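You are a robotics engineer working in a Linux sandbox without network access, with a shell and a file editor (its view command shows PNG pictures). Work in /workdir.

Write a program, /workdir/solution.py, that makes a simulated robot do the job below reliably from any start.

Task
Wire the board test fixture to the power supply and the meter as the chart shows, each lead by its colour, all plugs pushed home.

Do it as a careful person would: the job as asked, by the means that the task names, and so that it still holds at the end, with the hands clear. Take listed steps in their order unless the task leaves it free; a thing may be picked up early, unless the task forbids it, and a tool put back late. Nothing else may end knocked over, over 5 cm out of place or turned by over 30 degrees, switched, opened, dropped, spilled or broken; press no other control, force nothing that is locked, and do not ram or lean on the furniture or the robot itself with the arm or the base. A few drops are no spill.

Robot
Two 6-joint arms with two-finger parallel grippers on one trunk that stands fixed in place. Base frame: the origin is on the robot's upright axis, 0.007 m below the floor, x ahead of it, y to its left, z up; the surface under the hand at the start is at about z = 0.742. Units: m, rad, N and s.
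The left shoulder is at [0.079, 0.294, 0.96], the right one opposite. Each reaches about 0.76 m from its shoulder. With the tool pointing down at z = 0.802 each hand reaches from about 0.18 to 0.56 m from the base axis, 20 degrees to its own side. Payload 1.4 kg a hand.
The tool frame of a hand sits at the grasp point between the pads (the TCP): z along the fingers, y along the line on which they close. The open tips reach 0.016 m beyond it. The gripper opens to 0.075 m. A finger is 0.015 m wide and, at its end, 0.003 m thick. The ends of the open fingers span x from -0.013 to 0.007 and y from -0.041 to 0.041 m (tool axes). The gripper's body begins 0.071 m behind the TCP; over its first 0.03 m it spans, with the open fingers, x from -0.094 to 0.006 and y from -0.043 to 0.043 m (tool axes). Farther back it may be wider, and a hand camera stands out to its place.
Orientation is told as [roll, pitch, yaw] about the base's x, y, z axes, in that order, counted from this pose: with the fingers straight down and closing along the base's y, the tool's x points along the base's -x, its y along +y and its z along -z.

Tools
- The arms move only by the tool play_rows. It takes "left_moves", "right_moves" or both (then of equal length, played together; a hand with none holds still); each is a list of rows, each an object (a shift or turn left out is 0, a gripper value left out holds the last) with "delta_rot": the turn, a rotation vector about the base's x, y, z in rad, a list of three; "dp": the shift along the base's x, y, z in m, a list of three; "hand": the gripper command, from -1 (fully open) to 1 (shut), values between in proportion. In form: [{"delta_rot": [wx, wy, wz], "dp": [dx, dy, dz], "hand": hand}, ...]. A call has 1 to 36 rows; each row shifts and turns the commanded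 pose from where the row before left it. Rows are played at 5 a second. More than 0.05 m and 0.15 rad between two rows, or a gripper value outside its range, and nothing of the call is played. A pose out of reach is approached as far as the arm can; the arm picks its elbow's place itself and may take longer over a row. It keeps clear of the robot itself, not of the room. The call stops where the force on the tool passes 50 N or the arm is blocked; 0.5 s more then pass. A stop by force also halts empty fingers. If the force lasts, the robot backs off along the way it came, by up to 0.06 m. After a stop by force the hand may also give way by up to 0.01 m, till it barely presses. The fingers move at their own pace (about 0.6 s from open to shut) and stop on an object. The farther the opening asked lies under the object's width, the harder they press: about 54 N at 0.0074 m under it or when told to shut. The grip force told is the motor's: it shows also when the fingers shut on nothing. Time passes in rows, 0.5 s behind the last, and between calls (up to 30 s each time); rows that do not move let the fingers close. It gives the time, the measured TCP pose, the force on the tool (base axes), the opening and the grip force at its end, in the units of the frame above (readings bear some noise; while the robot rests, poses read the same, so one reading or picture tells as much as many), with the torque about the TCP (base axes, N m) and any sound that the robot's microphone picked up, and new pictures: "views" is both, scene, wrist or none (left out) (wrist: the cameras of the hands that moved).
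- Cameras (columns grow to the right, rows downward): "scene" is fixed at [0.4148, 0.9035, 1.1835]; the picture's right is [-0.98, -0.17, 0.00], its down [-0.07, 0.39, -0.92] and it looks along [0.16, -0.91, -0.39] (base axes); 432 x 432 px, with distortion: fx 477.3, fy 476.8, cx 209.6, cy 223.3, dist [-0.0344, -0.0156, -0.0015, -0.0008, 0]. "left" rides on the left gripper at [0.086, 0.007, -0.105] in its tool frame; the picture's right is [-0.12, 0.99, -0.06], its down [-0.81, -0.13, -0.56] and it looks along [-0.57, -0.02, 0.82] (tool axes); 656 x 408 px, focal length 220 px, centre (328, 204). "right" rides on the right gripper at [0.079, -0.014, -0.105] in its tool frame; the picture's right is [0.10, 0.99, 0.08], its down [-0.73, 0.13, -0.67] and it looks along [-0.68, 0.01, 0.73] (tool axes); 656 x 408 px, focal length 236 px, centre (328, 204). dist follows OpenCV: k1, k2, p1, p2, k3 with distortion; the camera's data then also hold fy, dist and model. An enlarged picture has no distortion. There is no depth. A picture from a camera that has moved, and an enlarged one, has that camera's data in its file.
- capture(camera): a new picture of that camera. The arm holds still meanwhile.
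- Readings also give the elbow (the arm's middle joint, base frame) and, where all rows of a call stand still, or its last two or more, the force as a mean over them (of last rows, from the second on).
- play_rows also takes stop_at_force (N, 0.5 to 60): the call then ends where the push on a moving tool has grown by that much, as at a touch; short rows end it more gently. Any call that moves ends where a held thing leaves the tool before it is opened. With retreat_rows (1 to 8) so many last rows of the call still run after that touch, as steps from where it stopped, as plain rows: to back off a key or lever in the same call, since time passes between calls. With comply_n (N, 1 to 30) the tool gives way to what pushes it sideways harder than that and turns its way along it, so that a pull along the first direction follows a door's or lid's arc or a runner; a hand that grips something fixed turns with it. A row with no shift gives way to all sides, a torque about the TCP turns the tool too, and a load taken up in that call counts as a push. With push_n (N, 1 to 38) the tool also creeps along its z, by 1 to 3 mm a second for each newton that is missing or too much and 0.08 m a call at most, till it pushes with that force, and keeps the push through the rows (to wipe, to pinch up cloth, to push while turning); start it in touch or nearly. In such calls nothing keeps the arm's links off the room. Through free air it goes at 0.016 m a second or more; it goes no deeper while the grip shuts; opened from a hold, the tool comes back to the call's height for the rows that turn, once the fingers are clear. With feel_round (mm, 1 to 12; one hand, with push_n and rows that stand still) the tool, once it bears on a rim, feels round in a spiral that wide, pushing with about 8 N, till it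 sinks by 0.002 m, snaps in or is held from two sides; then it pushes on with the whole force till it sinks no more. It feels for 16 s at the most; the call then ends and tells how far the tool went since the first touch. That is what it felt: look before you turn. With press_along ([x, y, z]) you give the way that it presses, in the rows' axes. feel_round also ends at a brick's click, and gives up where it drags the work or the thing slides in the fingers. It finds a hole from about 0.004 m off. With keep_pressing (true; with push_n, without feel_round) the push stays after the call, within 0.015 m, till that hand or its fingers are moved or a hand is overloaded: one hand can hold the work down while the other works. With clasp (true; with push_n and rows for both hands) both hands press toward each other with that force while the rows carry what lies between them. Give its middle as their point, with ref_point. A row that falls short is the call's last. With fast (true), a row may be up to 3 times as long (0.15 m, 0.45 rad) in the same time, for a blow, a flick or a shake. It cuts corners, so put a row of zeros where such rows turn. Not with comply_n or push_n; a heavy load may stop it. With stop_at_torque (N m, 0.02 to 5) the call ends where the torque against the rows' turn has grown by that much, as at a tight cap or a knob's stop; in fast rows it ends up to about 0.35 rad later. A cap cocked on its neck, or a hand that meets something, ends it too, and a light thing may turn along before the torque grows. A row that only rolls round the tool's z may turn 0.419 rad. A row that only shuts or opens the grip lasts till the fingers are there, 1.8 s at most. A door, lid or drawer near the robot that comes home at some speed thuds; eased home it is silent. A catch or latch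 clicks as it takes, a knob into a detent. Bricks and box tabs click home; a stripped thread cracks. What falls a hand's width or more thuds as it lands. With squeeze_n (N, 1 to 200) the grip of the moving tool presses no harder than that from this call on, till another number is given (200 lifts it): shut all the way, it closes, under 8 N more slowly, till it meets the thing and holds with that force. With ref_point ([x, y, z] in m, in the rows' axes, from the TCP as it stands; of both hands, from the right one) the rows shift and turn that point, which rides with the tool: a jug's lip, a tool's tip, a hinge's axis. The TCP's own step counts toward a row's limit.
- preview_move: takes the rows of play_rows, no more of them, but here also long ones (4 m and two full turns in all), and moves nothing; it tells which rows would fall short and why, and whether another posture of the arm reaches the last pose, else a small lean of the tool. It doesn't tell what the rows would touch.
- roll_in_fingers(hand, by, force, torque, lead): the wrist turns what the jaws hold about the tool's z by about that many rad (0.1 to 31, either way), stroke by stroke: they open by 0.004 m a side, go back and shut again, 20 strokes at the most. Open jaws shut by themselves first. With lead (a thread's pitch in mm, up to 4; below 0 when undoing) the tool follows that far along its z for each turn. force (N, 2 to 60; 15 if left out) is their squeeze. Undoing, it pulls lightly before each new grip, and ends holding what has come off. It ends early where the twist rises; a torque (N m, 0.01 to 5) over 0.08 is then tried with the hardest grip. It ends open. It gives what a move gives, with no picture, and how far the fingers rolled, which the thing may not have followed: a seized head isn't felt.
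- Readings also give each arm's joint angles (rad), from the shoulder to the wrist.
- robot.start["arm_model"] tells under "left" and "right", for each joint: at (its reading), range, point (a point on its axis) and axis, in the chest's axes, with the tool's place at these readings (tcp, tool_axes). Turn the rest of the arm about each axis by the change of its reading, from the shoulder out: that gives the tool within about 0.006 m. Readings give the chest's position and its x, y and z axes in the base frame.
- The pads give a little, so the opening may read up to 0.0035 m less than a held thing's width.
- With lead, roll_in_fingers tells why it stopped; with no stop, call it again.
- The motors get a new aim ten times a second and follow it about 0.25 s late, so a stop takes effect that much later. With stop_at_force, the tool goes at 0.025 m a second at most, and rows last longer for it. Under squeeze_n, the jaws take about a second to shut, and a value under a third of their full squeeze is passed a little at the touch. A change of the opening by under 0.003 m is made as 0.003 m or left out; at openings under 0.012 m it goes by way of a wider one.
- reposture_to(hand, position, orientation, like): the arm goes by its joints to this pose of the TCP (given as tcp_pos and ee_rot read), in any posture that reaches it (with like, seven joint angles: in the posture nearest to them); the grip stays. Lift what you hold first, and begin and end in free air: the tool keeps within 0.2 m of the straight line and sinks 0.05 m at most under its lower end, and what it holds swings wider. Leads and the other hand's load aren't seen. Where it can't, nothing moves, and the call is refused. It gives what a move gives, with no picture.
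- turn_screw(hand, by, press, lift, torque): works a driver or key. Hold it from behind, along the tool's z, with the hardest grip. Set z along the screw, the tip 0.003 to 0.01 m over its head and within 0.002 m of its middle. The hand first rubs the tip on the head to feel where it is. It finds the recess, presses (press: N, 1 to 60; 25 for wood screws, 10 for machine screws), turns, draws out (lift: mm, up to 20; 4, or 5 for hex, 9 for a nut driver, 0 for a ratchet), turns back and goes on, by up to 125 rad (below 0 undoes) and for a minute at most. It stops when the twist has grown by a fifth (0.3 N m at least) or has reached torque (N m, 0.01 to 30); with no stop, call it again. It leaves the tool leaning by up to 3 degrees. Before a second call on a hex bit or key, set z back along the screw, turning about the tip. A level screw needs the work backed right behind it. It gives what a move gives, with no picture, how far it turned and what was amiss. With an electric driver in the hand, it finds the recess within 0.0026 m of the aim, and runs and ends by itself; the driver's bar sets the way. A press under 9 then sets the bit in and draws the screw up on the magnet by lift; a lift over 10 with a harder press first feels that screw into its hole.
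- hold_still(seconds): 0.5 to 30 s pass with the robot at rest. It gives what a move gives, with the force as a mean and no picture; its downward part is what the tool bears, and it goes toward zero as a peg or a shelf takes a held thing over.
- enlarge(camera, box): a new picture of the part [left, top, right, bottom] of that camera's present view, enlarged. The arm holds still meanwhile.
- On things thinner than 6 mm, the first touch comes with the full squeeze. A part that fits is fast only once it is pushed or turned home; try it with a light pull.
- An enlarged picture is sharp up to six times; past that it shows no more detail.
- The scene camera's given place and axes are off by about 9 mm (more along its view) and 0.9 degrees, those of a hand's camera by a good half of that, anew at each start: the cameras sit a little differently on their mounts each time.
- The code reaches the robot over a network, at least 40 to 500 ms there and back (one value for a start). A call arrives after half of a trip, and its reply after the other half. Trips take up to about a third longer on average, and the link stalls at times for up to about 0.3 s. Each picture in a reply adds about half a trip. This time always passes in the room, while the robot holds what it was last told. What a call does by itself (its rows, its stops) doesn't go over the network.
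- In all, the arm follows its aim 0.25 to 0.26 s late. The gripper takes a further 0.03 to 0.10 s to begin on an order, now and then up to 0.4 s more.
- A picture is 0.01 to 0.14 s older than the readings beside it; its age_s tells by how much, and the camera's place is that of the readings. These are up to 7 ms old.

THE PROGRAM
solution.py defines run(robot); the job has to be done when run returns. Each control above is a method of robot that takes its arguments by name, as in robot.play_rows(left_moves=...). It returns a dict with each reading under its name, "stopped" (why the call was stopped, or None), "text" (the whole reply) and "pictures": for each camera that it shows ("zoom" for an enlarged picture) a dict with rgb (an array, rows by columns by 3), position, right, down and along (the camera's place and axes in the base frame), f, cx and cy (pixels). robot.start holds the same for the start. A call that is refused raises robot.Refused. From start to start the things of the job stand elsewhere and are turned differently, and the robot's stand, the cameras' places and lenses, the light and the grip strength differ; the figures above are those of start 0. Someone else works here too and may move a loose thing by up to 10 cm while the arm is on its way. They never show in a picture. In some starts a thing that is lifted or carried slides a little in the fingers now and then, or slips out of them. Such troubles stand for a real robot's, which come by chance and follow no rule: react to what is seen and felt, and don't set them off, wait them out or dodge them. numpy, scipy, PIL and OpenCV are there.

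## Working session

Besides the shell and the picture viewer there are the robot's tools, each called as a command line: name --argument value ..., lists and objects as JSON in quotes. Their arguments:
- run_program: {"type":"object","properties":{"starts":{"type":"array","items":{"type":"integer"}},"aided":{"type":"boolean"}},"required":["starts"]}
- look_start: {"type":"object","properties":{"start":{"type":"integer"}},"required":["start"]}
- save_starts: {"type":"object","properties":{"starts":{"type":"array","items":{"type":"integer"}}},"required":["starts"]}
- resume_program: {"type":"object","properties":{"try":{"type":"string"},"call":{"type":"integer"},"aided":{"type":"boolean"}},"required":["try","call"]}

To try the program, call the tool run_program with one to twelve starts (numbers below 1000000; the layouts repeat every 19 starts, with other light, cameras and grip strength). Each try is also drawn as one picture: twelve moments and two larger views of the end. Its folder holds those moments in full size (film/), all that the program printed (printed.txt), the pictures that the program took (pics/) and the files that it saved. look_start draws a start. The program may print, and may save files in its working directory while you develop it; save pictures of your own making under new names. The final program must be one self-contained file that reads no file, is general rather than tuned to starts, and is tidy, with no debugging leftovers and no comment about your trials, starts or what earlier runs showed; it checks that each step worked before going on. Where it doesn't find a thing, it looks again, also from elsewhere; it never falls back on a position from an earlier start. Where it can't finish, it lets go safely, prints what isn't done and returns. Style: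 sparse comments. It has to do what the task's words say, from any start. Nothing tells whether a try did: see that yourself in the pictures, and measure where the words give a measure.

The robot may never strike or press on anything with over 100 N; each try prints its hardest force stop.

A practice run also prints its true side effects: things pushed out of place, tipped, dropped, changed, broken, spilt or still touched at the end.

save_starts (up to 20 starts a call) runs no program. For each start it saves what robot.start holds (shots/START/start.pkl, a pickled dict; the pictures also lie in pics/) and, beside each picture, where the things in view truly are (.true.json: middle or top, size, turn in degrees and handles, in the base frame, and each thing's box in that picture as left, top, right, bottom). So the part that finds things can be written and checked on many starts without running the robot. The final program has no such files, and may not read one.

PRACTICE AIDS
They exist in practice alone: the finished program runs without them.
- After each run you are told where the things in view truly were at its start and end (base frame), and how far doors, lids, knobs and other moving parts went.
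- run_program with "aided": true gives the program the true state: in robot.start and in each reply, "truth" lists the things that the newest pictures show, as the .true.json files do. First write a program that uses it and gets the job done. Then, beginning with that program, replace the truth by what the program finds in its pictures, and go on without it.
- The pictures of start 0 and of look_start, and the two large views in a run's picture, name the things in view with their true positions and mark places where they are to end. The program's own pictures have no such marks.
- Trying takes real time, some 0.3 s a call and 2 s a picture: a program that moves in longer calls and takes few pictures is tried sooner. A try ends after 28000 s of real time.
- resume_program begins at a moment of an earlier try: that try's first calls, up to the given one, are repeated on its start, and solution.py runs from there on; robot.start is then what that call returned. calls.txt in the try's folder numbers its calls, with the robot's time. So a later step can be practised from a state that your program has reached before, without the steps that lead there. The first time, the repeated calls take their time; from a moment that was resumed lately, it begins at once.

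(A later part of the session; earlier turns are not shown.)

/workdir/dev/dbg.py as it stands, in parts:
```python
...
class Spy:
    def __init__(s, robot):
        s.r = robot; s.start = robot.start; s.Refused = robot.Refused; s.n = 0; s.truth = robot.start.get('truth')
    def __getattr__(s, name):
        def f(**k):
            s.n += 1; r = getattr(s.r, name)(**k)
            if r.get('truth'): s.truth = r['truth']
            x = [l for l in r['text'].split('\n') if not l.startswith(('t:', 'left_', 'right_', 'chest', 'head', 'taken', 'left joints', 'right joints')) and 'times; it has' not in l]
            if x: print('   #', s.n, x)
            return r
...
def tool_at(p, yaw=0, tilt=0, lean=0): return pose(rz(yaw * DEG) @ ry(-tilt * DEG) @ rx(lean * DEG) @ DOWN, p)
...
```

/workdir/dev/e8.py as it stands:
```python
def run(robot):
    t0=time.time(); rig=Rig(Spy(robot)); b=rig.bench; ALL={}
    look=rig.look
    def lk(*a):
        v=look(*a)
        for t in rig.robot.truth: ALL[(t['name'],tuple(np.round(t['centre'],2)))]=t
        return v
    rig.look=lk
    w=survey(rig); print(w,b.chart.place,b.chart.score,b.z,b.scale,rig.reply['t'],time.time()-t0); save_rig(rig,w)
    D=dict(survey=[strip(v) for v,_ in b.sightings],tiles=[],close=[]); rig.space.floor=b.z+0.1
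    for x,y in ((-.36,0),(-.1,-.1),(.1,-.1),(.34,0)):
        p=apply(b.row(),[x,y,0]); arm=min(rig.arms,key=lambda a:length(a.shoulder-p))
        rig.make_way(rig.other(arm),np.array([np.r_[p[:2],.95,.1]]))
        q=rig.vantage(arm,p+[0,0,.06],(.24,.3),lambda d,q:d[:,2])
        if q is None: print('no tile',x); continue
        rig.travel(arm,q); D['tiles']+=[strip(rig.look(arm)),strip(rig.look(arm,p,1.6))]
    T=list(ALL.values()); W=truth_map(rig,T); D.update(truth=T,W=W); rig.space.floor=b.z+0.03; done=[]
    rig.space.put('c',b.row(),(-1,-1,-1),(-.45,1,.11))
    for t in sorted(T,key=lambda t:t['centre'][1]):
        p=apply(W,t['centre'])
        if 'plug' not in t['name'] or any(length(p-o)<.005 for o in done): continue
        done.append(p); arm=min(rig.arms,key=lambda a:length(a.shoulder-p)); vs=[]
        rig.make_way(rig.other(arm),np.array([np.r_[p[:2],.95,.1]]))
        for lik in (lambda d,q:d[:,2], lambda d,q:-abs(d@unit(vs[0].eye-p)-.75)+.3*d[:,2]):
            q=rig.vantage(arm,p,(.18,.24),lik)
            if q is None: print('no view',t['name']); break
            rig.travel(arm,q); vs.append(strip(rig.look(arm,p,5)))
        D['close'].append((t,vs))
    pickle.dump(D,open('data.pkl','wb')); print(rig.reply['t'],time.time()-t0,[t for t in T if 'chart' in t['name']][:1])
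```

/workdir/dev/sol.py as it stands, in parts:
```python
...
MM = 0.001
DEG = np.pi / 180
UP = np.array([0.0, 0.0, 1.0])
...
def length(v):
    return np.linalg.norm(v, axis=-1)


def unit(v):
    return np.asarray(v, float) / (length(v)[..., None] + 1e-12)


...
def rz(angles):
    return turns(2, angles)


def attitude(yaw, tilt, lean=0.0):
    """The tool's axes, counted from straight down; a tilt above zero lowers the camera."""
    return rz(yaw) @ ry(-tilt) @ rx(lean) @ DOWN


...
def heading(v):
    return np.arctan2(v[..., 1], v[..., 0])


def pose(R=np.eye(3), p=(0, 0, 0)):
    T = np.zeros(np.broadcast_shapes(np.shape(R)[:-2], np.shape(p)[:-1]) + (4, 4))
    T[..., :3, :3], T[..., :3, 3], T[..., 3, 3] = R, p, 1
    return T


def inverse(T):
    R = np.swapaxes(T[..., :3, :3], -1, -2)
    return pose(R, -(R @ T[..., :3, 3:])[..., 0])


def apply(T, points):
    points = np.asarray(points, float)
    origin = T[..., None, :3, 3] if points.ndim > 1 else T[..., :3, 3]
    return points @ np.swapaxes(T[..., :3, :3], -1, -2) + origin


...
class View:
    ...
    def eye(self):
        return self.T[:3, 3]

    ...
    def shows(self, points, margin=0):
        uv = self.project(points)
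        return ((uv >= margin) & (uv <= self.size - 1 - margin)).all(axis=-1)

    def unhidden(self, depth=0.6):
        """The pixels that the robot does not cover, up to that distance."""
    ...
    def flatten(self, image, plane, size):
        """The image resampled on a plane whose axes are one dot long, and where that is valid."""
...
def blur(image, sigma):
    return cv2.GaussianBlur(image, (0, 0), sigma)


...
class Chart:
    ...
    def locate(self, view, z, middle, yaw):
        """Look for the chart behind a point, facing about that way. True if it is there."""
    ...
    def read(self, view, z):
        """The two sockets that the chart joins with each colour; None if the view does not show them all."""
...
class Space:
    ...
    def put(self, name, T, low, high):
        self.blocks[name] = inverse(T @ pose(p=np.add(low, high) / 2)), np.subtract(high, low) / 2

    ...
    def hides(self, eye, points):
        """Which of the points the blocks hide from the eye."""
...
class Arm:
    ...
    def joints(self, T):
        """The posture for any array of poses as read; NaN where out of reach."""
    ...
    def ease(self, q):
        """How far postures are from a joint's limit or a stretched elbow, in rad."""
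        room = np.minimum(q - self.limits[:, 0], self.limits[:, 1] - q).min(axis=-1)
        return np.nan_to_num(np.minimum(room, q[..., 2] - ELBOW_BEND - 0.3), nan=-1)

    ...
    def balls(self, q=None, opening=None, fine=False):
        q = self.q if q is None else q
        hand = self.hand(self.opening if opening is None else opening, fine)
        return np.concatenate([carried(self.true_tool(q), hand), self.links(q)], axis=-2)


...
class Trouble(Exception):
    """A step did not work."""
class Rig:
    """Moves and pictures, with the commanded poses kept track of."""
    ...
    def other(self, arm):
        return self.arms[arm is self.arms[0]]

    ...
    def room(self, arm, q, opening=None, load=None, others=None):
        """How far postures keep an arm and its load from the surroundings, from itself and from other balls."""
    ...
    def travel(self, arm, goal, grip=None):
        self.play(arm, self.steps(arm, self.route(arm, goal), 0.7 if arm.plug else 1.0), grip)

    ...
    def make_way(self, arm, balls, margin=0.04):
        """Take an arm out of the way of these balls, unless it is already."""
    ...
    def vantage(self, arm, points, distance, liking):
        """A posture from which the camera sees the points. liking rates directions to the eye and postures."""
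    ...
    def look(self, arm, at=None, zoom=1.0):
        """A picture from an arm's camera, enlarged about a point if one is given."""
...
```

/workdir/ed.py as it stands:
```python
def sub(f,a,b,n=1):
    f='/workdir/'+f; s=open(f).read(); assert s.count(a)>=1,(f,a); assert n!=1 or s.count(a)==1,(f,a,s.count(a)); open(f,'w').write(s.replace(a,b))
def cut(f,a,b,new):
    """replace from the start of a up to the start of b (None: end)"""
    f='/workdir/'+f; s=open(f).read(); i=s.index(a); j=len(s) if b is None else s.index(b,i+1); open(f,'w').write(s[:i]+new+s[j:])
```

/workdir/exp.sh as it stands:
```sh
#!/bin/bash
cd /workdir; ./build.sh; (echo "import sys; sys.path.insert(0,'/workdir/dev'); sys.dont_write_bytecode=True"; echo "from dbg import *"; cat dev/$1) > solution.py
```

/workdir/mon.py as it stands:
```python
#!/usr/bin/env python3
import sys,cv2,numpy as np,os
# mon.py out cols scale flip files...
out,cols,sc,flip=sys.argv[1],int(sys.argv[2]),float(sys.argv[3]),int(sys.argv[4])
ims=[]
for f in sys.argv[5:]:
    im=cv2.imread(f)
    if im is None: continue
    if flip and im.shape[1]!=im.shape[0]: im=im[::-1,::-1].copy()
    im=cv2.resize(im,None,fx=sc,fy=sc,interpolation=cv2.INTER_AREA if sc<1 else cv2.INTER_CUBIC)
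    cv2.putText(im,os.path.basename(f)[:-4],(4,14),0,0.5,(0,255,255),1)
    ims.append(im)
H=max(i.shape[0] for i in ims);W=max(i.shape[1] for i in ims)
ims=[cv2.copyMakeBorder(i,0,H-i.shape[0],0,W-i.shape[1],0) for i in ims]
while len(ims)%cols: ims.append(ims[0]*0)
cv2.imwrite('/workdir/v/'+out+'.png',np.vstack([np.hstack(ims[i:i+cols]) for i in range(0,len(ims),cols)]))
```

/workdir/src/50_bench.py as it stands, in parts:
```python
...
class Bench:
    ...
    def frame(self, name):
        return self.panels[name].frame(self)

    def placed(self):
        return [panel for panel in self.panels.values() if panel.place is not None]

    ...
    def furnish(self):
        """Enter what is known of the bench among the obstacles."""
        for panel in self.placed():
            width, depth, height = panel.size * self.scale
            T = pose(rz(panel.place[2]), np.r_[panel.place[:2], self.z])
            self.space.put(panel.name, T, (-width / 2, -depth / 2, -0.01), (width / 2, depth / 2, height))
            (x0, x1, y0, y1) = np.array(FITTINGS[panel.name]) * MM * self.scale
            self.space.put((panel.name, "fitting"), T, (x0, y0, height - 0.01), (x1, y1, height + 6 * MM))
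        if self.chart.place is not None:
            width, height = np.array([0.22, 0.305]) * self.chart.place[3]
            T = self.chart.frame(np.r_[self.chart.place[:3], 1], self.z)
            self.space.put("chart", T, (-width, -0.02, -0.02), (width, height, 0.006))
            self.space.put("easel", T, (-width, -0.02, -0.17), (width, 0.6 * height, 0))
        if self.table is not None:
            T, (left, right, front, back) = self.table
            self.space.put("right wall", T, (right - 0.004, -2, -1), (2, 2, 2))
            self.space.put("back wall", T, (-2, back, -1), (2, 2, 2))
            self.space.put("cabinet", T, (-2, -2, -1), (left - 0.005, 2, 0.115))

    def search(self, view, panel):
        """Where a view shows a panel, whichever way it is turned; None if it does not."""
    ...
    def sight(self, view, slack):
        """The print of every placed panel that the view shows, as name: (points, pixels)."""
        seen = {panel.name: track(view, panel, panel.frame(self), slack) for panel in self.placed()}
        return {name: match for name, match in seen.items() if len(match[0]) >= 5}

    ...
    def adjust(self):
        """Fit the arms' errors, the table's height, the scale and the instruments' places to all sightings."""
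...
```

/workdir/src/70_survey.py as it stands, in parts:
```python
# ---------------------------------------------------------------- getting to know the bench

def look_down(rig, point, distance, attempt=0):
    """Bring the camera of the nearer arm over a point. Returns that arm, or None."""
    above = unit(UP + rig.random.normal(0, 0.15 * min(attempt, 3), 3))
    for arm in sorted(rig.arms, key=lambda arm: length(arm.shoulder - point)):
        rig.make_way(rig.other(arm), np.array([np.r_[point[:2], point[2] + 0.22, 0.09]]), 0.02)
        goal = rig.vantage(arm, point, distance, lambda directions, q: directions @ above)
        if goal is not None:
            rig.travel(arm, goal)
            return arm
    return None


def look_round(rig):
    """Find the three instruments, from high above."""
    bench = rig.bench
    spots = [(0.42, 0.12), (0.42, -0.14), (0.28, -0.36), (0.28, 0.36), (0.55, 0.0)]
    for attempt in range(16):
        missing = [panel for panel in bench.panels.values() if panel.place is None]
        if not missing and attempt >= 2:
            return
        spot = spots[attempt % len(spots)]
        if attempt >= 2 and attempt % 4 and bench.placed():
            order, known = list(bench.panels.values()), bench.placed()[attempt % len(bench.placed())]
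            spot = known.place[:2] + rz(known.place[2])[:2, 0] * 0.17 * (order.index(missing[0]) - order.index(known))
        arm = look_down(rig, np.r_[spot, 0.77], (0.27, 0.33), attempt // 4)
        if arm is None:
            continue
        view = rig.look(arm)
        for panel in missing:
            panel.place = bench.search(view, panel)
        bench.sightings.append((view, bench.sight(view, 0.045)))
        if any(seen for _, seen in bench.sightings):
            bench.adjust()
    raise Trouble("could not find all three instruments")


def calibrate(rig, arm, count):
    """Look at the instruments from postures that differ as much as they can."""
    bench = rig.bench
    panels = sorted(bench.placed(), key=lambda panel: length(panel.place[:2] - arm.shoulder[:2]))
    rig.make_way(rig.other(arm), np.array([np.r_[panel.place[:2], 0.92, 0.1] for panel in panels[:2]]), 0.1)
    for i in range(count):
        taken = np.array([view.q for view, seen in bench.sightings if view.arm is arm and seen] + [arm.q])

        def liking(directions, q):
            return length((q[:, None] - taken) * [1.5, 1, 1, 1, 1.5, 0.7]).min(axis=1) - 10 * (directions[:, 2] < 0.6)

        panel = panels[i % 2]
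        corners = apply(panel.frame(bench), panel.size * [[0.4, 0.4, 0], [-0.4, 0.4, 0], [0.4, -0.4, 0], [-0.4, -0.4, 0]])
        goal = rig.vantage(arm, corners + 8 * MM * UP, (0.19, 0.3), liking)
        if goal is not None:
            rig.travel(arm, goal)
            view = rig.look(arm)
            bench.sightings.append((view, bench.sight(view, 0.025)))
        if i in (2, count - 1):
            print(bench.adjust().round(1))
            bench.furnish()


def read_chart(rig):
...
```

View /workdir/v/a.png

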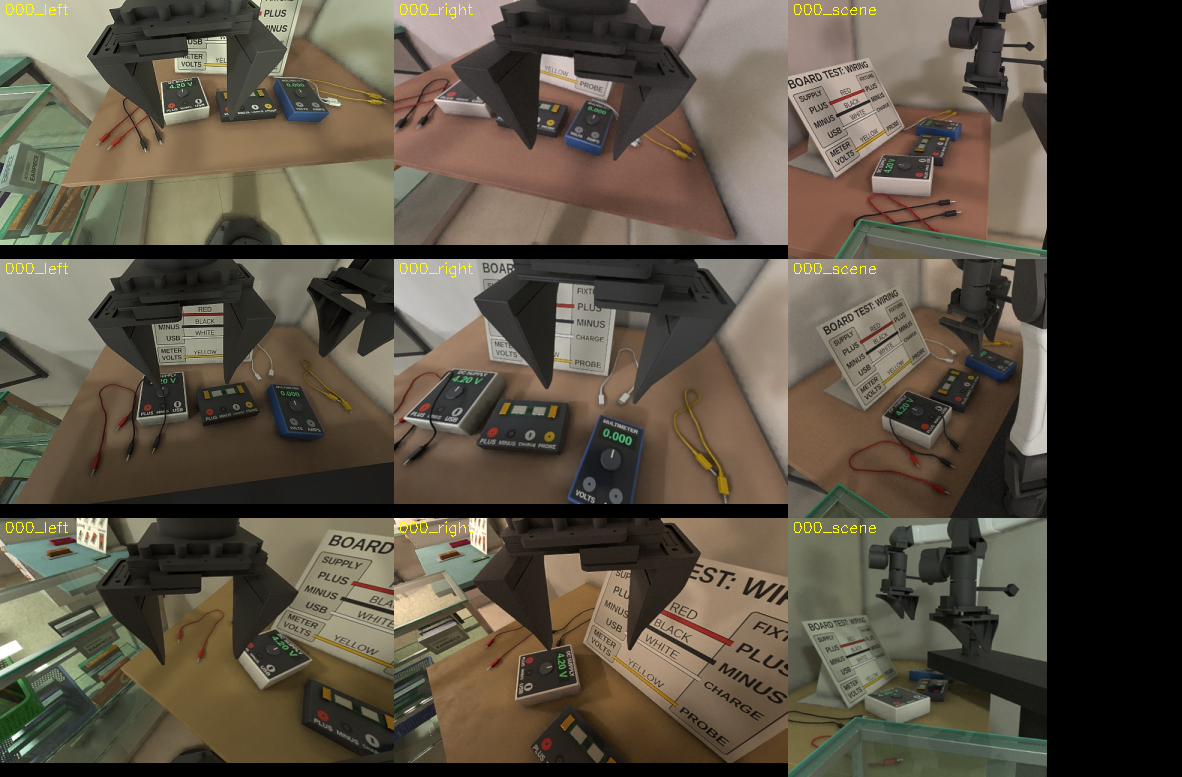

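```bash
cd /workdir && cat ed.py && python3 - <<'P'
from ed import *
open('src/70_survey.py','w').write('''# ---------------------------------------------------------------- getting to know the bench

def lookout(rig, arm, place, yaw, tilt):
    """Bring a hand to a place near the trunk, where there is always room."""
    goal = arm.joints(pose(attitude(yaw, tilt), place))
    rig.make_way(rig.other(arm), arm.balls(goal))
    rig.travel(arm, goal, 0.02)


def look_round(rig):
    """Find the three instruments."""
    bench = rig.bench

    def take_in(view):
        for panel in bench.panels.values():
            if panel.place is None:
                panel.place = bench.search(view, panel)
        bench.sightings.append((view, bench.sight(view, 0.045)))
        if bench.sightings[-1][1]:
            bench.adjust()

    for y, yaw, tilt in ((0.3, 12, 10), (0.12, -12, 8)):
        for arm in rig.arms:
            lookout(rig, arm, (0.3, -arm.sign * y, 0.98), -arm.sign * yaw * DEG, tilt * DEG)
            take_in(rig.look(arm))
    order = list(bench.panels.values())
    for attempt in range(12):
        missing = [panel for panel in order if panel.place is None]
        if not missing:
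            return
        spot = rig.random.uniform((0.25, -0.35), (0.55, 0.35))
        if attempt % 3 < 2 and bench.placed():
            known = bench.placed()[attempt % len(bench.placed())]
            spot = known.place[:2] + rz(known.place[2])[:2, 0] * 0.18 * (order.index(missing[0]) - order.index(known))
        spot, above = np.r_[spot, bench.z + 0.07], unit(UP + rig.random.normal(0, 0.1 * min(attempt, 4), 3))
        for arm in sorted(rig.arms, key=lambda arm: length(arm.shoulder - spot)):
            goal = rig.vantage(arm, spot, (0.24, 0.36), lambda directions, q: directions @ above)
            if goal is not None:
                rig.travel(arm, goal)
                take_in(rig.look(arm))
                break
    raise Trouble("could not find all three instruments")


def read_chart(rig):
    bench = rig.bench
    row = bench.row()
    middle = apply(row, [0, 0.28, 0.1])
    for attempt in range(6):
        arm = sorted(rig.arms, key=lambda arm: abs((arm.shoulder - middle) @ row[:3, 0]))[attempt % 2]
        place = np.array([0.36, -arm.sign * (0.1 + 0.04 * (attempt // 2)), 1.1])
        lookout(rig, arm, place, heading(middle - place), (40 + 5 * (attempt // 2)) * DEG)
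        view = rig.look(arm, middle, length(middle - place) / 0.32)
        if bench.chart.locate(view, bench.z, row[:2, 3], heading(row[:3, 0])):
            wiring = bench.chart.read(view, bench.z)
            if wiring:
                return wiring
    raise Trouble("could not read the chart")


def calibrate(rig, arm, count):
    """Look at the instruments from postures that differ as much as they can."""
    bench = rig.bench
    panels = sorted(bench.placed(), key=lambda panel: length(panel.place[:2] - arm.shoulder[:2]))
    rig.make_way(rig.other(arm), np.array([np.r_[panel.place[:2], 0.92, 0.1] for panel in panels[:2]]), 0.1)
    for i in range(count):
        taken = np.array([view.q for view, seen in bench.sightings if view.arm is arm and seen] + [arm.q])

        def liking(directions, q):
            return length((q[:, None] - taken) * [1.5, 1, 1, 1, 1.5, 0.7]).min(axis=1) - 10 * (directions[:, 2] < 0.6)

        panel = panels[i % 2]
        corners = apply(panel.frame(bench), panel.size * [[0.4, 0.4, 0], [-0.4, 0.4, 0], [0.4, -0.4, 0], [-0.4, -0.4, 0]])
        goal = rig.vantage(arm, corners + 8 * MM * UP, (0.19, 0.3), liking)
        if goal is not None:
            rig.travel(arm, goal)
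            view = rig.look(arm)
            bench.sightings.append((view, bench.sight(view, 0.025)))
        if i in (2, count - 1):
            print(bench.adjust().round(1))
            bench.furnish()


def survey(rig):
    """Map the bench and calibrate the arms. Returns the wiring that the chart shows."""
    bench, space = rig.bench, rig.space
    for side in (-1, 0, 1):
        space.put(("unseen", side), pose(rz(side * np.pi / 2)), (0.55 - 0.07 * abs(side), -1, 0), (1, 1, 2))
    look_round(rig)
    wiring = read_chart(rig)
    for side in (-1, 0, 1):
        del space.blocks["unseen", side]
    bench.find_table()
    bench.furnish(0.03)
    space.floor = bench.z + 0.07
    for arm in rig.arms:
        calibrate(rig, arm, 8)
    bench.find_table()
    bench.furnish()
    space.floor = bench.z
    return wiring
''')
sub('src/50_bench.py','''        if self.table is not None:
            T, (left, right, front, back) = self.table
            self.space.put("right wall", T, (right - 0.004, -2, -1), (2, 2, 2))
            self.space.put("back wall", T, (-2, back, -1), (2, 2, 2))
            self.space.put("cabinet", T, (-2, -2, -1), (left - 0.005, 2, 0.115))
''','''
    def find_table(self, margin):
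        """Find where the table's colour ends, and keep the arms from what stands round it."""
        row, dot = self.row(), 4 * MM
        x, y = np.meshgrid(np.arange(-0.8, 0.8, dot), np.arange(-0.45, 0.25, dot))
        points = apply(row, np.dstack([x, y, 0 * x]))
        total, count = np.zeros(x.shape), np.zeros(x.shape)
        for view, _ in self.sightings:
            plane, size = row @ pose(np.eye(3) * dot, (x[0, 0], y[0, 0], 0)), x.shape[::-1]
            rgb, valid = view.flatten(np.log(blur(np.float32(view.rgb), 0.8) + 8), plane, size)
            valid &= (view.flatten(view.unhidden(), plane, size)[0] > 0) & ~self.space.hides(view.eye, points)
            valid &= (unit(view.eye - points)[..., 2] > 0.4)
            sample = valid & (abs(x) < 0.42) & (abs(y) < 0.12)
            if sample.sum() > 500:
                d = rgb - np.median(rgb[sample], axis=0)
                shade = d.mean(axis=2)
                total += valid * np.exp(-(length(d - shade[..., None]) / 0.13) ** 2 - (shade / 1.0) ** 2)
                count += valid
        likeness = total / np.maximum(count, 1)

        def edge(along, where, low, high):
            bins = np.int32(np.clip((along[where & (count > 0)] - low) / dot + 5, 0, (high - low) / dot + 10))
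            n = np.convolve(np.bincount(bins, minlength=11)[1:-1], np.ones(4), "valid")
            level = np.convolve(np.bincount(bins, likeness[where & (count > 0)], 11)[1:-1], np.ones(4), "valid") / (n + 1)
            step = (level[:-4] - level[4:]) * np.minimum(np.minimum(n[:-4], n[4:]) / 150, 1)
            return step.max(), low + np.argmax(step) * dot

        def outline(yaw):
            u, v = x * np.cos(yaw) + y * np.sin(yaw), y * np.cos(yaw) - x * np.sin(yaw)
            return np.array([edge(-u, v > -0.12, 0.33, 0.75), edge(u, v > -0.12, 0.33, 0.75), edge(-v, abs(u) < 0.45, 0.07, 0.4)])

        yaw = max(np.arange(-20, 20, 0.5) * DEG, key=lambda yaw: (outline(yaw)[:, 0] ** 2).sum())
        steps, edges = outline(yaw).T
        self.likeness, self.steps = likeness, steps
        left, right, front = np.where(steps > 0.25, edges, (0.45, 0.45, 0.1))
        T = row @ pose(rz(yaw))
        self.table = inverse(T), np.array([-left, -front]), np.array([right, 0.35])
        self.space.put("side wall", T, (right - margin, -2, -1), (2, 2, 2))
        self.space.put("back wall", T, (-2, 0.35, -1), (2, 2, 2))
        self.space.put("cabinet", T, (-2, -2, -1), (margin - left - 0.01, 2, 0.112 + margin))

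    def inside(self, points):
        """How far points are inside the table's edges."""
        T, low, high = self.table
        p = apply(T, points)[..., :2]
        return np.minimum(p - low, high - p).min(axis=-1)
''')
sub('src/70_survey.py','''    bench.find_table()
    bench.furnish(0.03)
''','''    bench.furnish()
    bench.find_table(0.03)
''')
sub('src/70_survey.py','''    bench.find_table()
    bench.furnish()
''','''    bench.find_table(0.003)
''')
sub('dev/dbg.py',"s.truth = robot.start.get('truth')","s.truth = robot.start.get('truth'); s.all = {}")
sub('dev/dbg.py',"            if r.get('truth'): s.truth = r['truth']","""            if r.get('truth'):
                s.truth = r['truth']
                for t in s.truth: s.all[(t['name'], tuple(np.round(t['centre'], 2)))] = t""")
cut('dev/e8.py',"; ALL={}","    w=survey","\n")
sub('dev/e8.py',"ALL.values()","rig.robot.all.values()")
sub('dev/e8.py',"    rig.space.put('c',b.row(),(-1,-1,-1),(-.45,1,.11))\n","")
sub('dev/e8.py',"print(w,b.chart.place,","print(b.steps,b.table[1:],b.chart.place,")
P
cat dev/e8.py | head -5; ./exp.sh e8.py; cd dev; python3 - <<'P'
from dbg import *
d=pickle.load(open('../shots/0/start.pkl','rb'))
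class R: start=d
rig=Rig(R)
for arm in rig.arms:
  for p,yaw,tilt in [((.3,-arm.sign*.3,.98),-arm.sign*12,10),((.3,-arm.sign*.12,.98),arm.sign*12,8)]+[((.36,-arm.sign*y,1.1),yw,t) for y,t in((.1,40),(.18,50)) for yw in (-60,-20,0,20,60)]:
    q=arm.joints(tool_at(p,yaw,tilt)); print(arm.side,p,yaw,tilt,q.round(2),arm.ease(q).round(2),rig.room(arm,q).round(3))
P
```

```text
def sub(f,a,b,n=1):
    f='/workdir/'+f; s=open(f).read(); assert s.count(a)>=1,(f,a); assert n!=1 or s.count(a)==1,(f,a,s.count(a)); open(f,'w').write(s.replace(a,b))
def cut(f,a,b,new):
    """replace from the start of a up to the start of b (None: end)"""
    f='/workdir/'+f; s=open(f).read(); i=s.index(a); j=len(s) if b is None else s.index(b,i+1); open(f,'w').write(s[:i]+new+s[j:])
def run(robot):
    t0=time.time(); rig=Rig(Spy(robot)); b=rig.bench
    w=survey(rig); print(b.steps,b.table[1:],b.chart.place,b.chart.score,b.z,b.scale,rig.reply['t'],time.time()-t0); save_rig(rig,w)
    D=dict(survey=[strip(v) for v,_ in b.sightings],tiles=[],close=[]); rig.space.floor=b.z+0.1
    for x,y in ((-.36,0),(-.1,-.1),(.1,-.1),(.34,0)):
left (0.3, 0.3, 0.98) 12 10 [-0.01 -0.12  1.92  1.17  1.6   0.19] 0.37 0.036
left (0.3, 0.12, 0.98) -12 8 [0.62 0.14 1.66 1.21 1.63 0.4 ] 0.32 0.036
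left (0.36, 0.1, 1.1) -60 40 [ 0.48 -0.    1.44  1.09  1.22 -0.46] 0.45 0.037
left (0.36, 0.1, 1.1) -20 40 [ 0.65 -0.05  1.49  1.02  1.76  0.23] 0.52 0.037
left (0.36, 0.1, 1.1) 0 40 [0.72 0.03 1.39 1.15 2.01 0.59] 0.38 0.037
left (0.36, 0.1, 1.1) 20 40 [0.77 0.18 1.2  1.41 2.19 1.01] 0.12 0.035
left (0.36, 0.1, 1.1) 60 40 [0.79  nan  nan  nan 2.24 1.91] -1.0 nan
left (0.36, 0.18, 1.1) -60 50 [ 0.14 -0.19  1.67  1.03  0.92 -0.69] 0.51 0.035
left (0.36, 0.18, 1.1) -20 50 [ 0.39 -0.35  1.84  0.78  1.61  0.03] 0.75 0.03
left (0.36, 0.18, 1.1) 0 50 [ 0.54 -0.3   1.79  0.86  1.97  0.37] 0.68 0.032
left (0.36, 0.18, 1.1) 20 50 [ 0.64 -0.16  1.64  1.08  2.27  0.77] 0.46 0.036
left (0.36, 0.18, 1.1) 60 50 [0.69 0.34 1.04 1.95 2.43 1.82] -0.41 0.03
right (0.3, -0.3, 0.98) -12 10 [-0.01 -0.12  1.92  1.17  1.6   0.19] 0.37 0.036
right (0.3, -0.12, 0.98) 12 8 [0.62 0.14 1.66 1.21 1.63 0.4 ] 0.32 0.036
right (0.36, -0.1, 1.1) -60 40 [0.79  nan  nan  nan 2.24 1.91] -1.0 nan
right (0.36, -0.1, 1.1) -20 40 [0.77 0.18 1.2  1.41 2.19 1.01] 0.12 0.035
right (0.36, -0.1, 1.1) 0 40 [0.72 0.03 1.39 1.15 2.01 0.59] 0.38 0.037
right (0.36, -0.1, 1.1) 20 40 [ 0.65 -0.05  1.49  1.02  1.76  0.23] 0.52 0.037
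right (0.36, -0.1, 1.1) 60 40 [ 0.48 -0.    1.44  1.09  1.22 -0.46] 0.45 0.037
right (0.36, -0.18, 1.1) -60 50 [0.69 0.34 1.04 1.95 2.43 1.82] -0.41 0.03
right (0.36, -0.18, 1.1) -20 50 [ 0.64 -0.16  1.64  1.08  2.27  0.77] 0.46 0.036
right (0.36, -0.18, 1.1) 0 50 [ 0.54 -0.3   1.79  0.86  1.97  0.37] 0.68 0.032
right (0.36, -0.18, 1.1) 20 50 [ 0.39 -0.35  1.84  0.78  1.61  0.03] 0.75 0.03
right (0.36, -0.18, 1.1) 60 50 [ 0.14 -0.19  1.67  1.03  0.92 -0.69] 0.51 0.035
```

run_program --starts '[19,21,29,30,33,35]' --aided true

```text
start 19: the program ran to its end; ended at 158 s after 89 calls; force stops 0; side effects: none; picture: runs/020_start19/film.png
truly, at the start (base frame, m): red test lead middle [0.564, 0.361, 0.746]; red plug middle [0.451, 0.421, 0.748], turned 47.0 degrees; red plug middle [0.47, 0.46, 0.747], turned 56.0 degrees; black test lead middle [0.557, 0.378, 0.745]; black plug middle [0.449, 0.302, 0.747], turned 111.0 degrees; black plug middle [0.43, 0.343, 0.747], turned 114.0 degrees; white test lead middle [0.589, -0.197, 0.76]; white plug middle [0.511, -0.274, 0.746], turned 158.0 degrees; white plug middle [0.494, -0.272, 0.749], turned 150.0 degrees; yellow test lead middle [0.565, -0.322, 0.745]; yellow plug middle [0.497, -0.434, 0.747], turned 126.0 degrees; yellow plug middle [0.473, -0.411, 0.747], turned 159.0 degrees; bench meter middle [0.517, -0.15, 0.765], turned -102.0 degrees; board test fixture middle [0.526, 0.023, 0.761], turned -93.0 degrees; bench power supply middle [0.573, 0.218, 0.769], turned -86.0 degrees
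truly, at the end (base frame, m): red test lead middle [0.564, 0.361, 0.746]; red plug middle [0.451, 0.421, 0.748], turned 47.0 degrees; red plug middle [0.47, 0.46, 0.747], turned 56.0 degrees; black test lead middle [0.557, 0.378, 0.745]; black plug middle [0.449, 0.302, 0.747], turned 111.0 degrees; black plug middle [0.43, 0.343, 0.747], turned 114.0 degrees; white test lead middle [0.589, -0.197, 0.76]; white plug middle [0.511, -0.274, 0.746], turned 158.0 degrees; white plug middle [0.494, -0.272, 0.749], turned 150.0 degrees; yellow test lead middle [0.565, -0.322, 0.745]; yellow plug middle [0.497, -0.434, 0.747], turned 126.0 degrees; yellow plug middle [0.473, -0.411, 0.747], turned 159.0 degrees; bench meter middle [0.517, -0.15, 0.765], turned -102.0 degrees; bench power supply middle [0.573, 0.218, 0.769], turned -86.0 degrees; board test fixture middle [0.526, 0.023, 0.761], turned -93.0 degrees; privacy film pack middle [0.423, 0.866, 0.645], turned -4.0 degrees
[0.6 0.7 0.9 0.9 0.8 0.6 0.6]
[0.6 0.7 0.9 0.9 0.7 0.7 0.6 0.7 0.6 1.  0.7 0.7]
[0.7 0.7 1.  1.  0.7 0.7 0.6 0.7 0.6 1.  0.7 0.7 0.7 0.6 0.5]
[0.7 0.7 1.  0.9 0.6 0.7 0.6 0.7 0.6 1.  0.7 0.7 0.7 0.6 0.5 0.8 0.5 0.5 0.5 1.1]
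[0.6018 0.4852 0.3297] (array([-0.486, -0.218]), array([0.506, 0.35 ])) [ 0.7242  0.0265 -1.8251  1.0604] 0.8143336772918701 0.7401242538771445 1.014934143485729 90.4 87.19925999641418
saved at 43
157.3 143.20700573921204 [{'name': 'wiring chart', 'centre': [0.82, 0.001, 0.883], 'size': [0.447, 0.205, 0.282], 'yaw': -104.0, 'tilt': 0, 'foot_top_z': [0.742, 1.024]}]

start 21: the program crashed; ended at 43 s after 20 calls; force stops 0; side effects: none; picture: runs/020_start21/film.png
truly, at the start (base frame, m): red test lead middle [0.393, 0.287, 0.729]; red plug middle [0.303, 0.216, 0.732], turned 92.0 degrees; red plug middle [0.242, 0.277, 0.732], turned 96.0 degrees; black test lead middle [0.369, 0.162, 0.766]; black plug middle [0.254, 0.135, 0.732], turned 79.0 degrees; black plug middle [0.258, 0.202, 0.732], turned 84.0 degrees; white test lead middle [0.596, -0.274, 0.729]; white plug middle [0.476, -0.284, 0.731], turned 67.0 degrees; white plug middle [0.468, -0.226, 0.731], turned 101.0 degrees; yellow test lead middle [0.456, -0.439, 0.731]; yellow plug middle [0.357, -0.443, 0.732], turned 131.0 degrees; yellow plug middle [0.322, -0.462, 0.732], turned 82.0 degrees; bench meter middle [0.318, -0.261, 0.75], turned -101.0 degrees; bench power supply middle [0.397, 0.119, 0.754], turned -88.0 degrees; board test fixture middle [0.365, -0.07, 0.745], turned -84.0 degrees; wiring chart middle [0.647, -0.037, 0.85], turned -91.0 degrees
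truly, at the end (base frame, m): red test lead middle [0.393, 0.287, 0.729]; red plug middle [0.303, 0.216, 0.732], turned 92.0 degrees; red plug middle [0.242, 0.277, 0.732], turned 96.0 degrees; black test lead middle [0.369, 0.162, 0.766]; black plug middle [0.254, 0.135, 0.732], turned 79.0 degrees; black plug middle [0.258, 0.202, 0.732], turned 84.0 degrees; white test lead middle [0.596, -0.274, 0.729]; white plug middle [0.476, -0.284, 0.731], turned 67.0 degrees; white plug middle [0.468, -0.226, 0.731], turned 101.0 degrees; yellow test lead middle [0.456, -0.439, 0.731]; yellow plug middle [0.357, -0.443, 0.732], turned 131.0 degrees; yellow plug middle [0.322, -0.462, 0.732], turned 82.0 degrees; bench power supply middle [0.397, 0.119, 0.754], turned -88.0 degrees; bench meter middle [0.318, -0.261, 0.75], turned -101.0 degrees; board test fixture middle [0.365, -0.07, 0.745], turned -84.0 degrees; wiring chart middle [0.647, -0.037, 0.85], turned -91.0 degrees
Traceback (most recent call last):
  File "solution.py", line 5, in run
    w=survey(rig); print(b.steps,b.table[1:],b.chart.place,b.chart.score,b.z,b.scale,rig.reply['t'],time.time()-t0); save_rig(rig,w)
  File "/workdir/dev/sol.py", line 1169, in survey
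    wiring = read_chart(rig)
  File "/workdir/dev/sol.py", line 1137, in read_chart
    raise Trouble("could not read the chart")
sol.Trouble: could not read the chart

start 29: the program ran to its end; ended at 142 s after 89 calls; force stops 0; side effects: none; picture: runs/020_start29/film.png
truly, at the start (base frame, m): red test lead middle [0.334, 0.49, 0.726]; red plug middle [0.21, 0.493, 0.731], turned 127.0 degrees; black test lead middle [0.441, 0.354, 0.728]; black plug middle [0.353, 0.313, 0.731], turned 78.0 degrees; black plug middle [0.285, 0.366, 0.731], turned 96.0 degrees; white test lead middle [0.431, -0.331, 0.728]; white plug middle [0.304, -0.31, 0.73], turned 77.0 degrees; white plug middle [0.315, -0.269, 0.729], turned 70.0 degrees; yellow test lead middle [0.424, -0.383, 0.729]; yellow plug middle [0.292, -0.4, 0.731], turned 87.0 degrees; yellow plug middle [0.294, -0.356, 0.731], turned 87.0 degrees; bench power supply middle [0.316, 0.198, 0.753], turned -91.0 degrees; bench meter middle [0.291, -0.16, 0.749], turned -86.0 degrees; board test fixture middle [0.333, 0.011, 0.744], turned -95.0 degrees; wiring chart middle [0.644, -0.043, 0.855], turned -88.0 degrees
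truly, at the end (base frame, m): red test lead middle [0.334, 0.49, 0.726]; red plug middle [0.21, 0.493, 0.731], turned 127.0 degrees; black test lead middle [0.441, 0.354, 0.728]; black plug middle [0.353, 0.313, 0.731], turned 78.0 degrees; black plug middle [0.285, 0.366, 0.731], turned 96.0 degrees; white test lead middle [0.431, -0.331, 0.728]; white plug middle [0.304, -0.31, 0.73], turned 77.0 degrees; white plug middle [0.315, -0.269, 0.729], turned 70.0 degrees; yellow test lead middle [0.424, -0.383, 0.729]; yellow plug middle [0.292, -0.4, 0.731], turned 87.0 degrees; yellow plug middle [0.294, -0.356, 0.731], turned 87.0 degrees; bench meter middle [0.291, -0.16, 0.749], turned -86.0 degrees; bench power supply middle [0.316, 0.198, 0.753], turned -91.0 degrees; wiring chart middle [0.644, -0.043, 0.855], turned -88.0 degrees; board test fixture middle [0.333, 0.011, 0.744], turned -95.0 degrees; lens guard pack middle [0.248, 0.828, 0.626], turned -5.0 degrees
[0.5 0.6 0.6 0.6 0.3 0.8 0.4]
[0.5 0.6 0.6 0.7 0.4 0.8 0.4 1.2 0.6 0.7 0.5 0.9]
[0.5 0.6 0.6 0.7 0.4 0.8 0.4 1.2 0.6 0.7 0.5 0.9 0.7 0.8 1. ]
[0.5 0.6 0.6 0.7 0.4 0.8 0.4 1.2 0.6 0.7 0.5 1.  0.8 0.9 1.  1.1 0.5 0.6 0.8 0.7]
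[0.4571 0.5719 0.36  ] (array([-0.494, -0.178]), array([0.506, 0.35 ])) [ 0.55   -0.0441 -1.5289  0.9806] 0.8208731412887573 0.7260441163190082 1.0471239333749947 94.7 94.78313946723938
saved at 44
142.2 134.67022156715393 [{'name': 'wiring chart', 'centre': [0.644, -0.043, 0.855], 'size': [0.411, 0.188, 0.259], 'yaw': -88.0, 'tilt': 0, 'foot_top_z': [0.725, 0.985]}]

start 30: the program crashed; ended at 36 s after 13 calls; force stops 0; side effects: none; picture: runs/020_start30/film.png
truly, at the start (base frame, m): red test lead middle [0.56, -0.085, 0.729]; red plug middle [0.421, -0.039, 0.732], turned 63.0 degrees; red plug middle [0.502, 0.018, 0.732], turned 82.0 degrees; black test lead middle [0.62, -0.285, 0.729]; black plug middle [0.553, -0.185, 0.732], turned 20.0 degrees; yellow test lead middle [0.025, -0.756, 0.729]; board test fixture middle [0.21, -0.325, 0.744], turned -129.0 degrees; wiring chart middle [0.427, -0.522, 0.859], turned -135.0 degrees; bench meter middle [0.123, -0.478, 0.749], turned -145.0 degrees; bench power supply middle [0.382, -0.227, 0.753], turned -164.0 degrees
truly, at the end (base frame, m): red test lead middle [0.56, -0.085, 0.729]; red plug middle [0.421, -0.039, 0.732], turned 63.0 degrees; red plug middle [0.502, 0.018, 0.732], turned 82.0 degrees; black test lead middle [0.62, -0.285, 0.729]; black plug middle [0.499, -0.224, 0.732], turned 80.0 degrees; black plug middle [0.553, -0.185, 0.732], turned 20.0 degrees; white test lead middle [0.003, -0.573, 0.729]; white plug middle [-0.011, -0.451, 0.73], turned 27.0 degrees; yellow test lead middle [0.025, -0.756, 0.729]; yellow plug middle [-0.039, -0.636, 0.732], turned 30.0 degrees; bench meter middle [0.123, -0.478, 0.749], turned -145.0 degrees; board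 test fixture middle [0.21, -0.325, 0.744], turned -129.0 degrees; wiring chart middle [0.427, -0.522, 0.859], turned -135.0 degrees; bench power supply middle [0.382, -0.227, 0.753], turned -164.0 degrees
Traceback (most recent call last):
  File "solution.py", line 5, in run
    w=survey(rig); print(b.steps,b.table[1:],b.chart.place,b.chart.score,b.z,b.scale,rig.reply['t'],time.time()-t0); save_rig(rig,w)
  File "/workdir/dev/sol.py", line 1169, in survey
    wiring = read_chart(rig)
  File "/workdir/dev/sol.py", line 1131, in read_chart
    lookout(rig, arm, place, heading(middle - place), (40 + 5 * (attempt // 2)) * DEG)
    ~~~~~~~^^^^^^^^^^^^^^^^^^^^^^^^^^^^^^^^^^^^^^^^^^^^^^^^^^^^^^^^^^^^^^^^^^^^^^^^^^^
  File "/workdir/dev/sol.py", line 1086, in lookout
    rig.travel(arm, goal, 0.02)
    ~~~~~~~~~~^^^^^^^^^^^^^^^^^
  File "/workdir/dev/sol.py", line 1010, in travel
    self.play(arm, self.steps(arm, self.route(arm, goal), 0.7 if arm.plug else 1.0), grip)
                                   ~~~~~~~~~~^^^^^^^^^^^
  File "/workdir/dev/sol.py", line 992, in route
    if free(start, goal):
       ~~~~^^^^^^^^^^^^^
  File "/workdir/dev/sol.py", line 986, in free
    return clear(np.linspace(a, b, int(4 + 22 * abs(a - b).max()))).all()
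                                   ~~~^^^^^^^^^^^^^^^^^^^^^^^^^^^
ValueError: cannot convert float NaN to integer

start 33: the program crashed; ended at 48 s after 18 calls; force stops 0; side effects: none; picture: runs/020_start33/film.png
truly, at the start (base frame, m): red test lead middle [0.608, 0.339, 0.745]; red plug middle [0.482, 0.375, 0.747], turned 65.0 degrees; red plug middle [0.5, 0.415, 0.747], turned 65.0 degrees; black test lead middle [0.594, 0.307, 0.748]; black plug middle [0.457, 0.284, 0.748], turned 60.0 degrees; black plug middle [0.51, 0.283, 0.748], turned 156.0 degrees; white test lead middle [0.529, -0.316, 0.744]; white plug middle [0.397, -0.281, 0.746], turned 45.0 degrees; white plug middle [0.461, -0.224, 0.746], turned 101.0 degrees; yellow test lead middle [0.638, -0.471, 0.746]; yellow plug middle [0.549, -0.419, 0.747], turned 26.0 degrees; yellow plug middle [0.507, -0.462, 0.748], turned 110.0 degrees; board test fixture middle [0.529, 0.001, 0.76], turned -79.0 degrees; bench meter middle [0.583, -0.169, 0.765], turned -63.0 degrees; bench power supply middle [0.535, 0.189, 0.768], turned -92.0 degrees; earpiece pack middle [0.296, 0.761, 0.645], turned -3.0 degrees
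truly, at the end (base frame, m): red test lead middle [0.608, 0.339, 0.745]; red plug middle [0.482, 0.375, 0.747], turned 65.0 degrees; red plug middle [0.5, 0.415, 0.747], turned 65.0 degrees; black test lead middle [0.594, 0.307, 0.748]; black plug middle [0.457, 0.284, 0.748], turned 60.0 degrees; black plug middle [0.51, 0.283, 0.748], turned 156.0 degrees; white test lead middle [0.529, -0.316, 0.744]; white plug middle [0.461, -0.224, 0.746], turned 101.0 degrees; yellow test lead middle [0.638, -0.471, 0.746]; bench power supply middle [0.535, 0.189, 0.768], turned -92.0 degrees; board test fixture middle [0.529, 0.001, 0.76], turned -79.0 degrees; wiring chart middle [0.821, -0.035, 0.871], turned -81.0 degrees; bench meter middle [0.583, -0.169, 0.765], turned -63.0 degrees
[0.6 0.9 0.6 0.7 0.7 0.6 0.9 0.4]
Traceback (most recent call last):
  File "solution.py", line 5, in run
    w=survey(rig); print(b.steps,b.table[1:],b.chart.place,b.chart.score,b.z,b.scale,rig.reply['t'],time.time()-t0); save_rig(rig,w)
  File "/workdir/dev/sol.py", line 1176, in survey
    calibrate(rig, arm, 8)
    ~~~~~~~~~^^^^^^^^^^^^^
  File "/workdir/dev/sol.py", line 1155, in calibrate
    rig.travel(arm, goal)
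    ~~~~~~~~~~^^^^^^^^^^^
  File "/workdir/dev/sol.py", line 1010, in travel
    self.play(arm, self.steps(arm, self.route(arm, goal), 0.7 if arm.plug else 1.0), grip)
                                   ~~~~~~~~~~^^^^^^^^^^^
  File "/workdir/dev/sol.py", line 1007, in route
    raise Trouble(f"no clear way for the {arm.side} arm")
sol.Trouble: no clear way for the left arm

start 35: the program ran to its end; ended at 179 s after 92 calls; force stops 0; side effects: none; picture: runs/020_start35/film.png
truly, at the start (base frame, m): red test lead middle [0.543, 0.399, 0.729]; red plug middle [0.427, 0.403, 0.731], turned 53.0 degrees; red plug middle [0.425, 0.489, 0.731], turned 54.0 degrees; black test lead middle [0.615, 0.285, 0.729]; black plug middle [0.489, 0.313, 0.731], turned 40.0 degrees; black plug middle [0.506, 0.319, 0.731], turned 55.0 degrees; white test lead middle [0.358, -0.279, 0.728]; white plug middle [0.227, -0.318, 0.73], turned 96.0 degrees; white plug middle [0.248, -0.246, 0.73], turned 51.0 degrees; yellow test lead middle [0.512, -0.395, 0.729]; yellow plug middle [0.369, -0.387, 0.731], turned 84.0 degrees; yellow plug middle [0.401, -0.373, 0.731], turned 93.0 degrees; board test fixture middle [0.346, 0.024, 0.744], turned -93.0 degrees; bench meter middle [0.392, -0.142, 0.749], turned -88.0 degrees; bench power supply middle [0.353, 0.22, 0.753], turned -100.0 degrees; earpiece pack middle [0.228, 0.805, 0.626], turned -4.0 degrees
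truly, at the end (base frame, m): red test lead middle [0.543, 0.399, 0.729]; red plug middle [0.425, 0.489, 0.731], turned 54.0 degrees; black test lead middle [0.615, 0.285, 0.729]; black plug middle [0.489, 0.313, 0.731], turned 40.0 degrees; black plug middle [0.506, 0.319, 0.731], turned 55.0 degrees; white test lead middle [0.358, -0.279, 0.728]; white plug middle [0.227, -0.318, 0.73], turned 96.0 degrees; white plug middle [0.248, -0.246, 0.73], turned 51.0 degrees; yellow test lead middle [0.512, -0.395, 0.729]; bench meter middle [0.392, -0.142, 0.749], turned -88.0 degrees; board test fixture middle [0.346, 0.024, 0.744], turned -93.0 degrees; bench power supply middle [0.353, 0.22, 0.753], turned -100.0 degrees; wiring chart middle [0.673, 0.011, 0.868], turned -105.0 degrees
[0.5 0.5 0.7 0.6 0.6 0.7 0.5]
[0.6 0.5 0.7 0.6 0.6 0.8 0.5 0.8 0.5 0.6 0.5 1. ]
[0.6 0.5 0.7 0.6 0.6 0.8 0.5 0.8 0.5 0.6 0.5 1.  0.5 0.6 0.5]
[0.6 0.5 0.7 0.6 0.6 0.8 0.5 0.8 0.5 0.6 0.5 1.  0.5 0.6 0.5 0.5 0.4 0.5 0.6 0.9]
[0.4738 0.389  0.3661] (array([-0.662, -0.214]), array([0.514, 0.35 ])) [ 0.5872  0.0321 -1.8385  1.0946] 0.8473175764083862 0.7255561961136003 0.9869193203295736 118.3 110.94179677963257
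saved at 46
179.2 157.50703144073486 [{'name': 'wiring chart', 'centre': [0.673, 0.011, 0.868], 'size': [0.449, 0.206, 0.284], 'yaw': -105.0, 'tilt': 0, 'foot_top_z': [0.726, 1.01]}]
```

```bash
cd /workdir && ls runs/020_start21/pics/*.png | tail -n +4 | tr '\n' ' '; ./mon.py a 4 0.5 1 $(ls runs/020_start21/pics/*.png | tail -n +4) $(ls runs/020_start30/pics/*.png | tail -n +4)
```

```text
runs/020_start21/pics/002_left.png runs/020_start21/pics/005_right.png runs/020_start21/pics/007_left.png runs/020_start21/pics/010_right.png runs/020_start21/pics/012_zoom.png runs/020_start21/pics/015_zoom.png runs/020_start21/pics/017_zoom.png runs/020_start21/pics/020_zoom.png runs/020_start21/pics/024_zoom.png runs/020_start21/pics/027_zoom.png 
```

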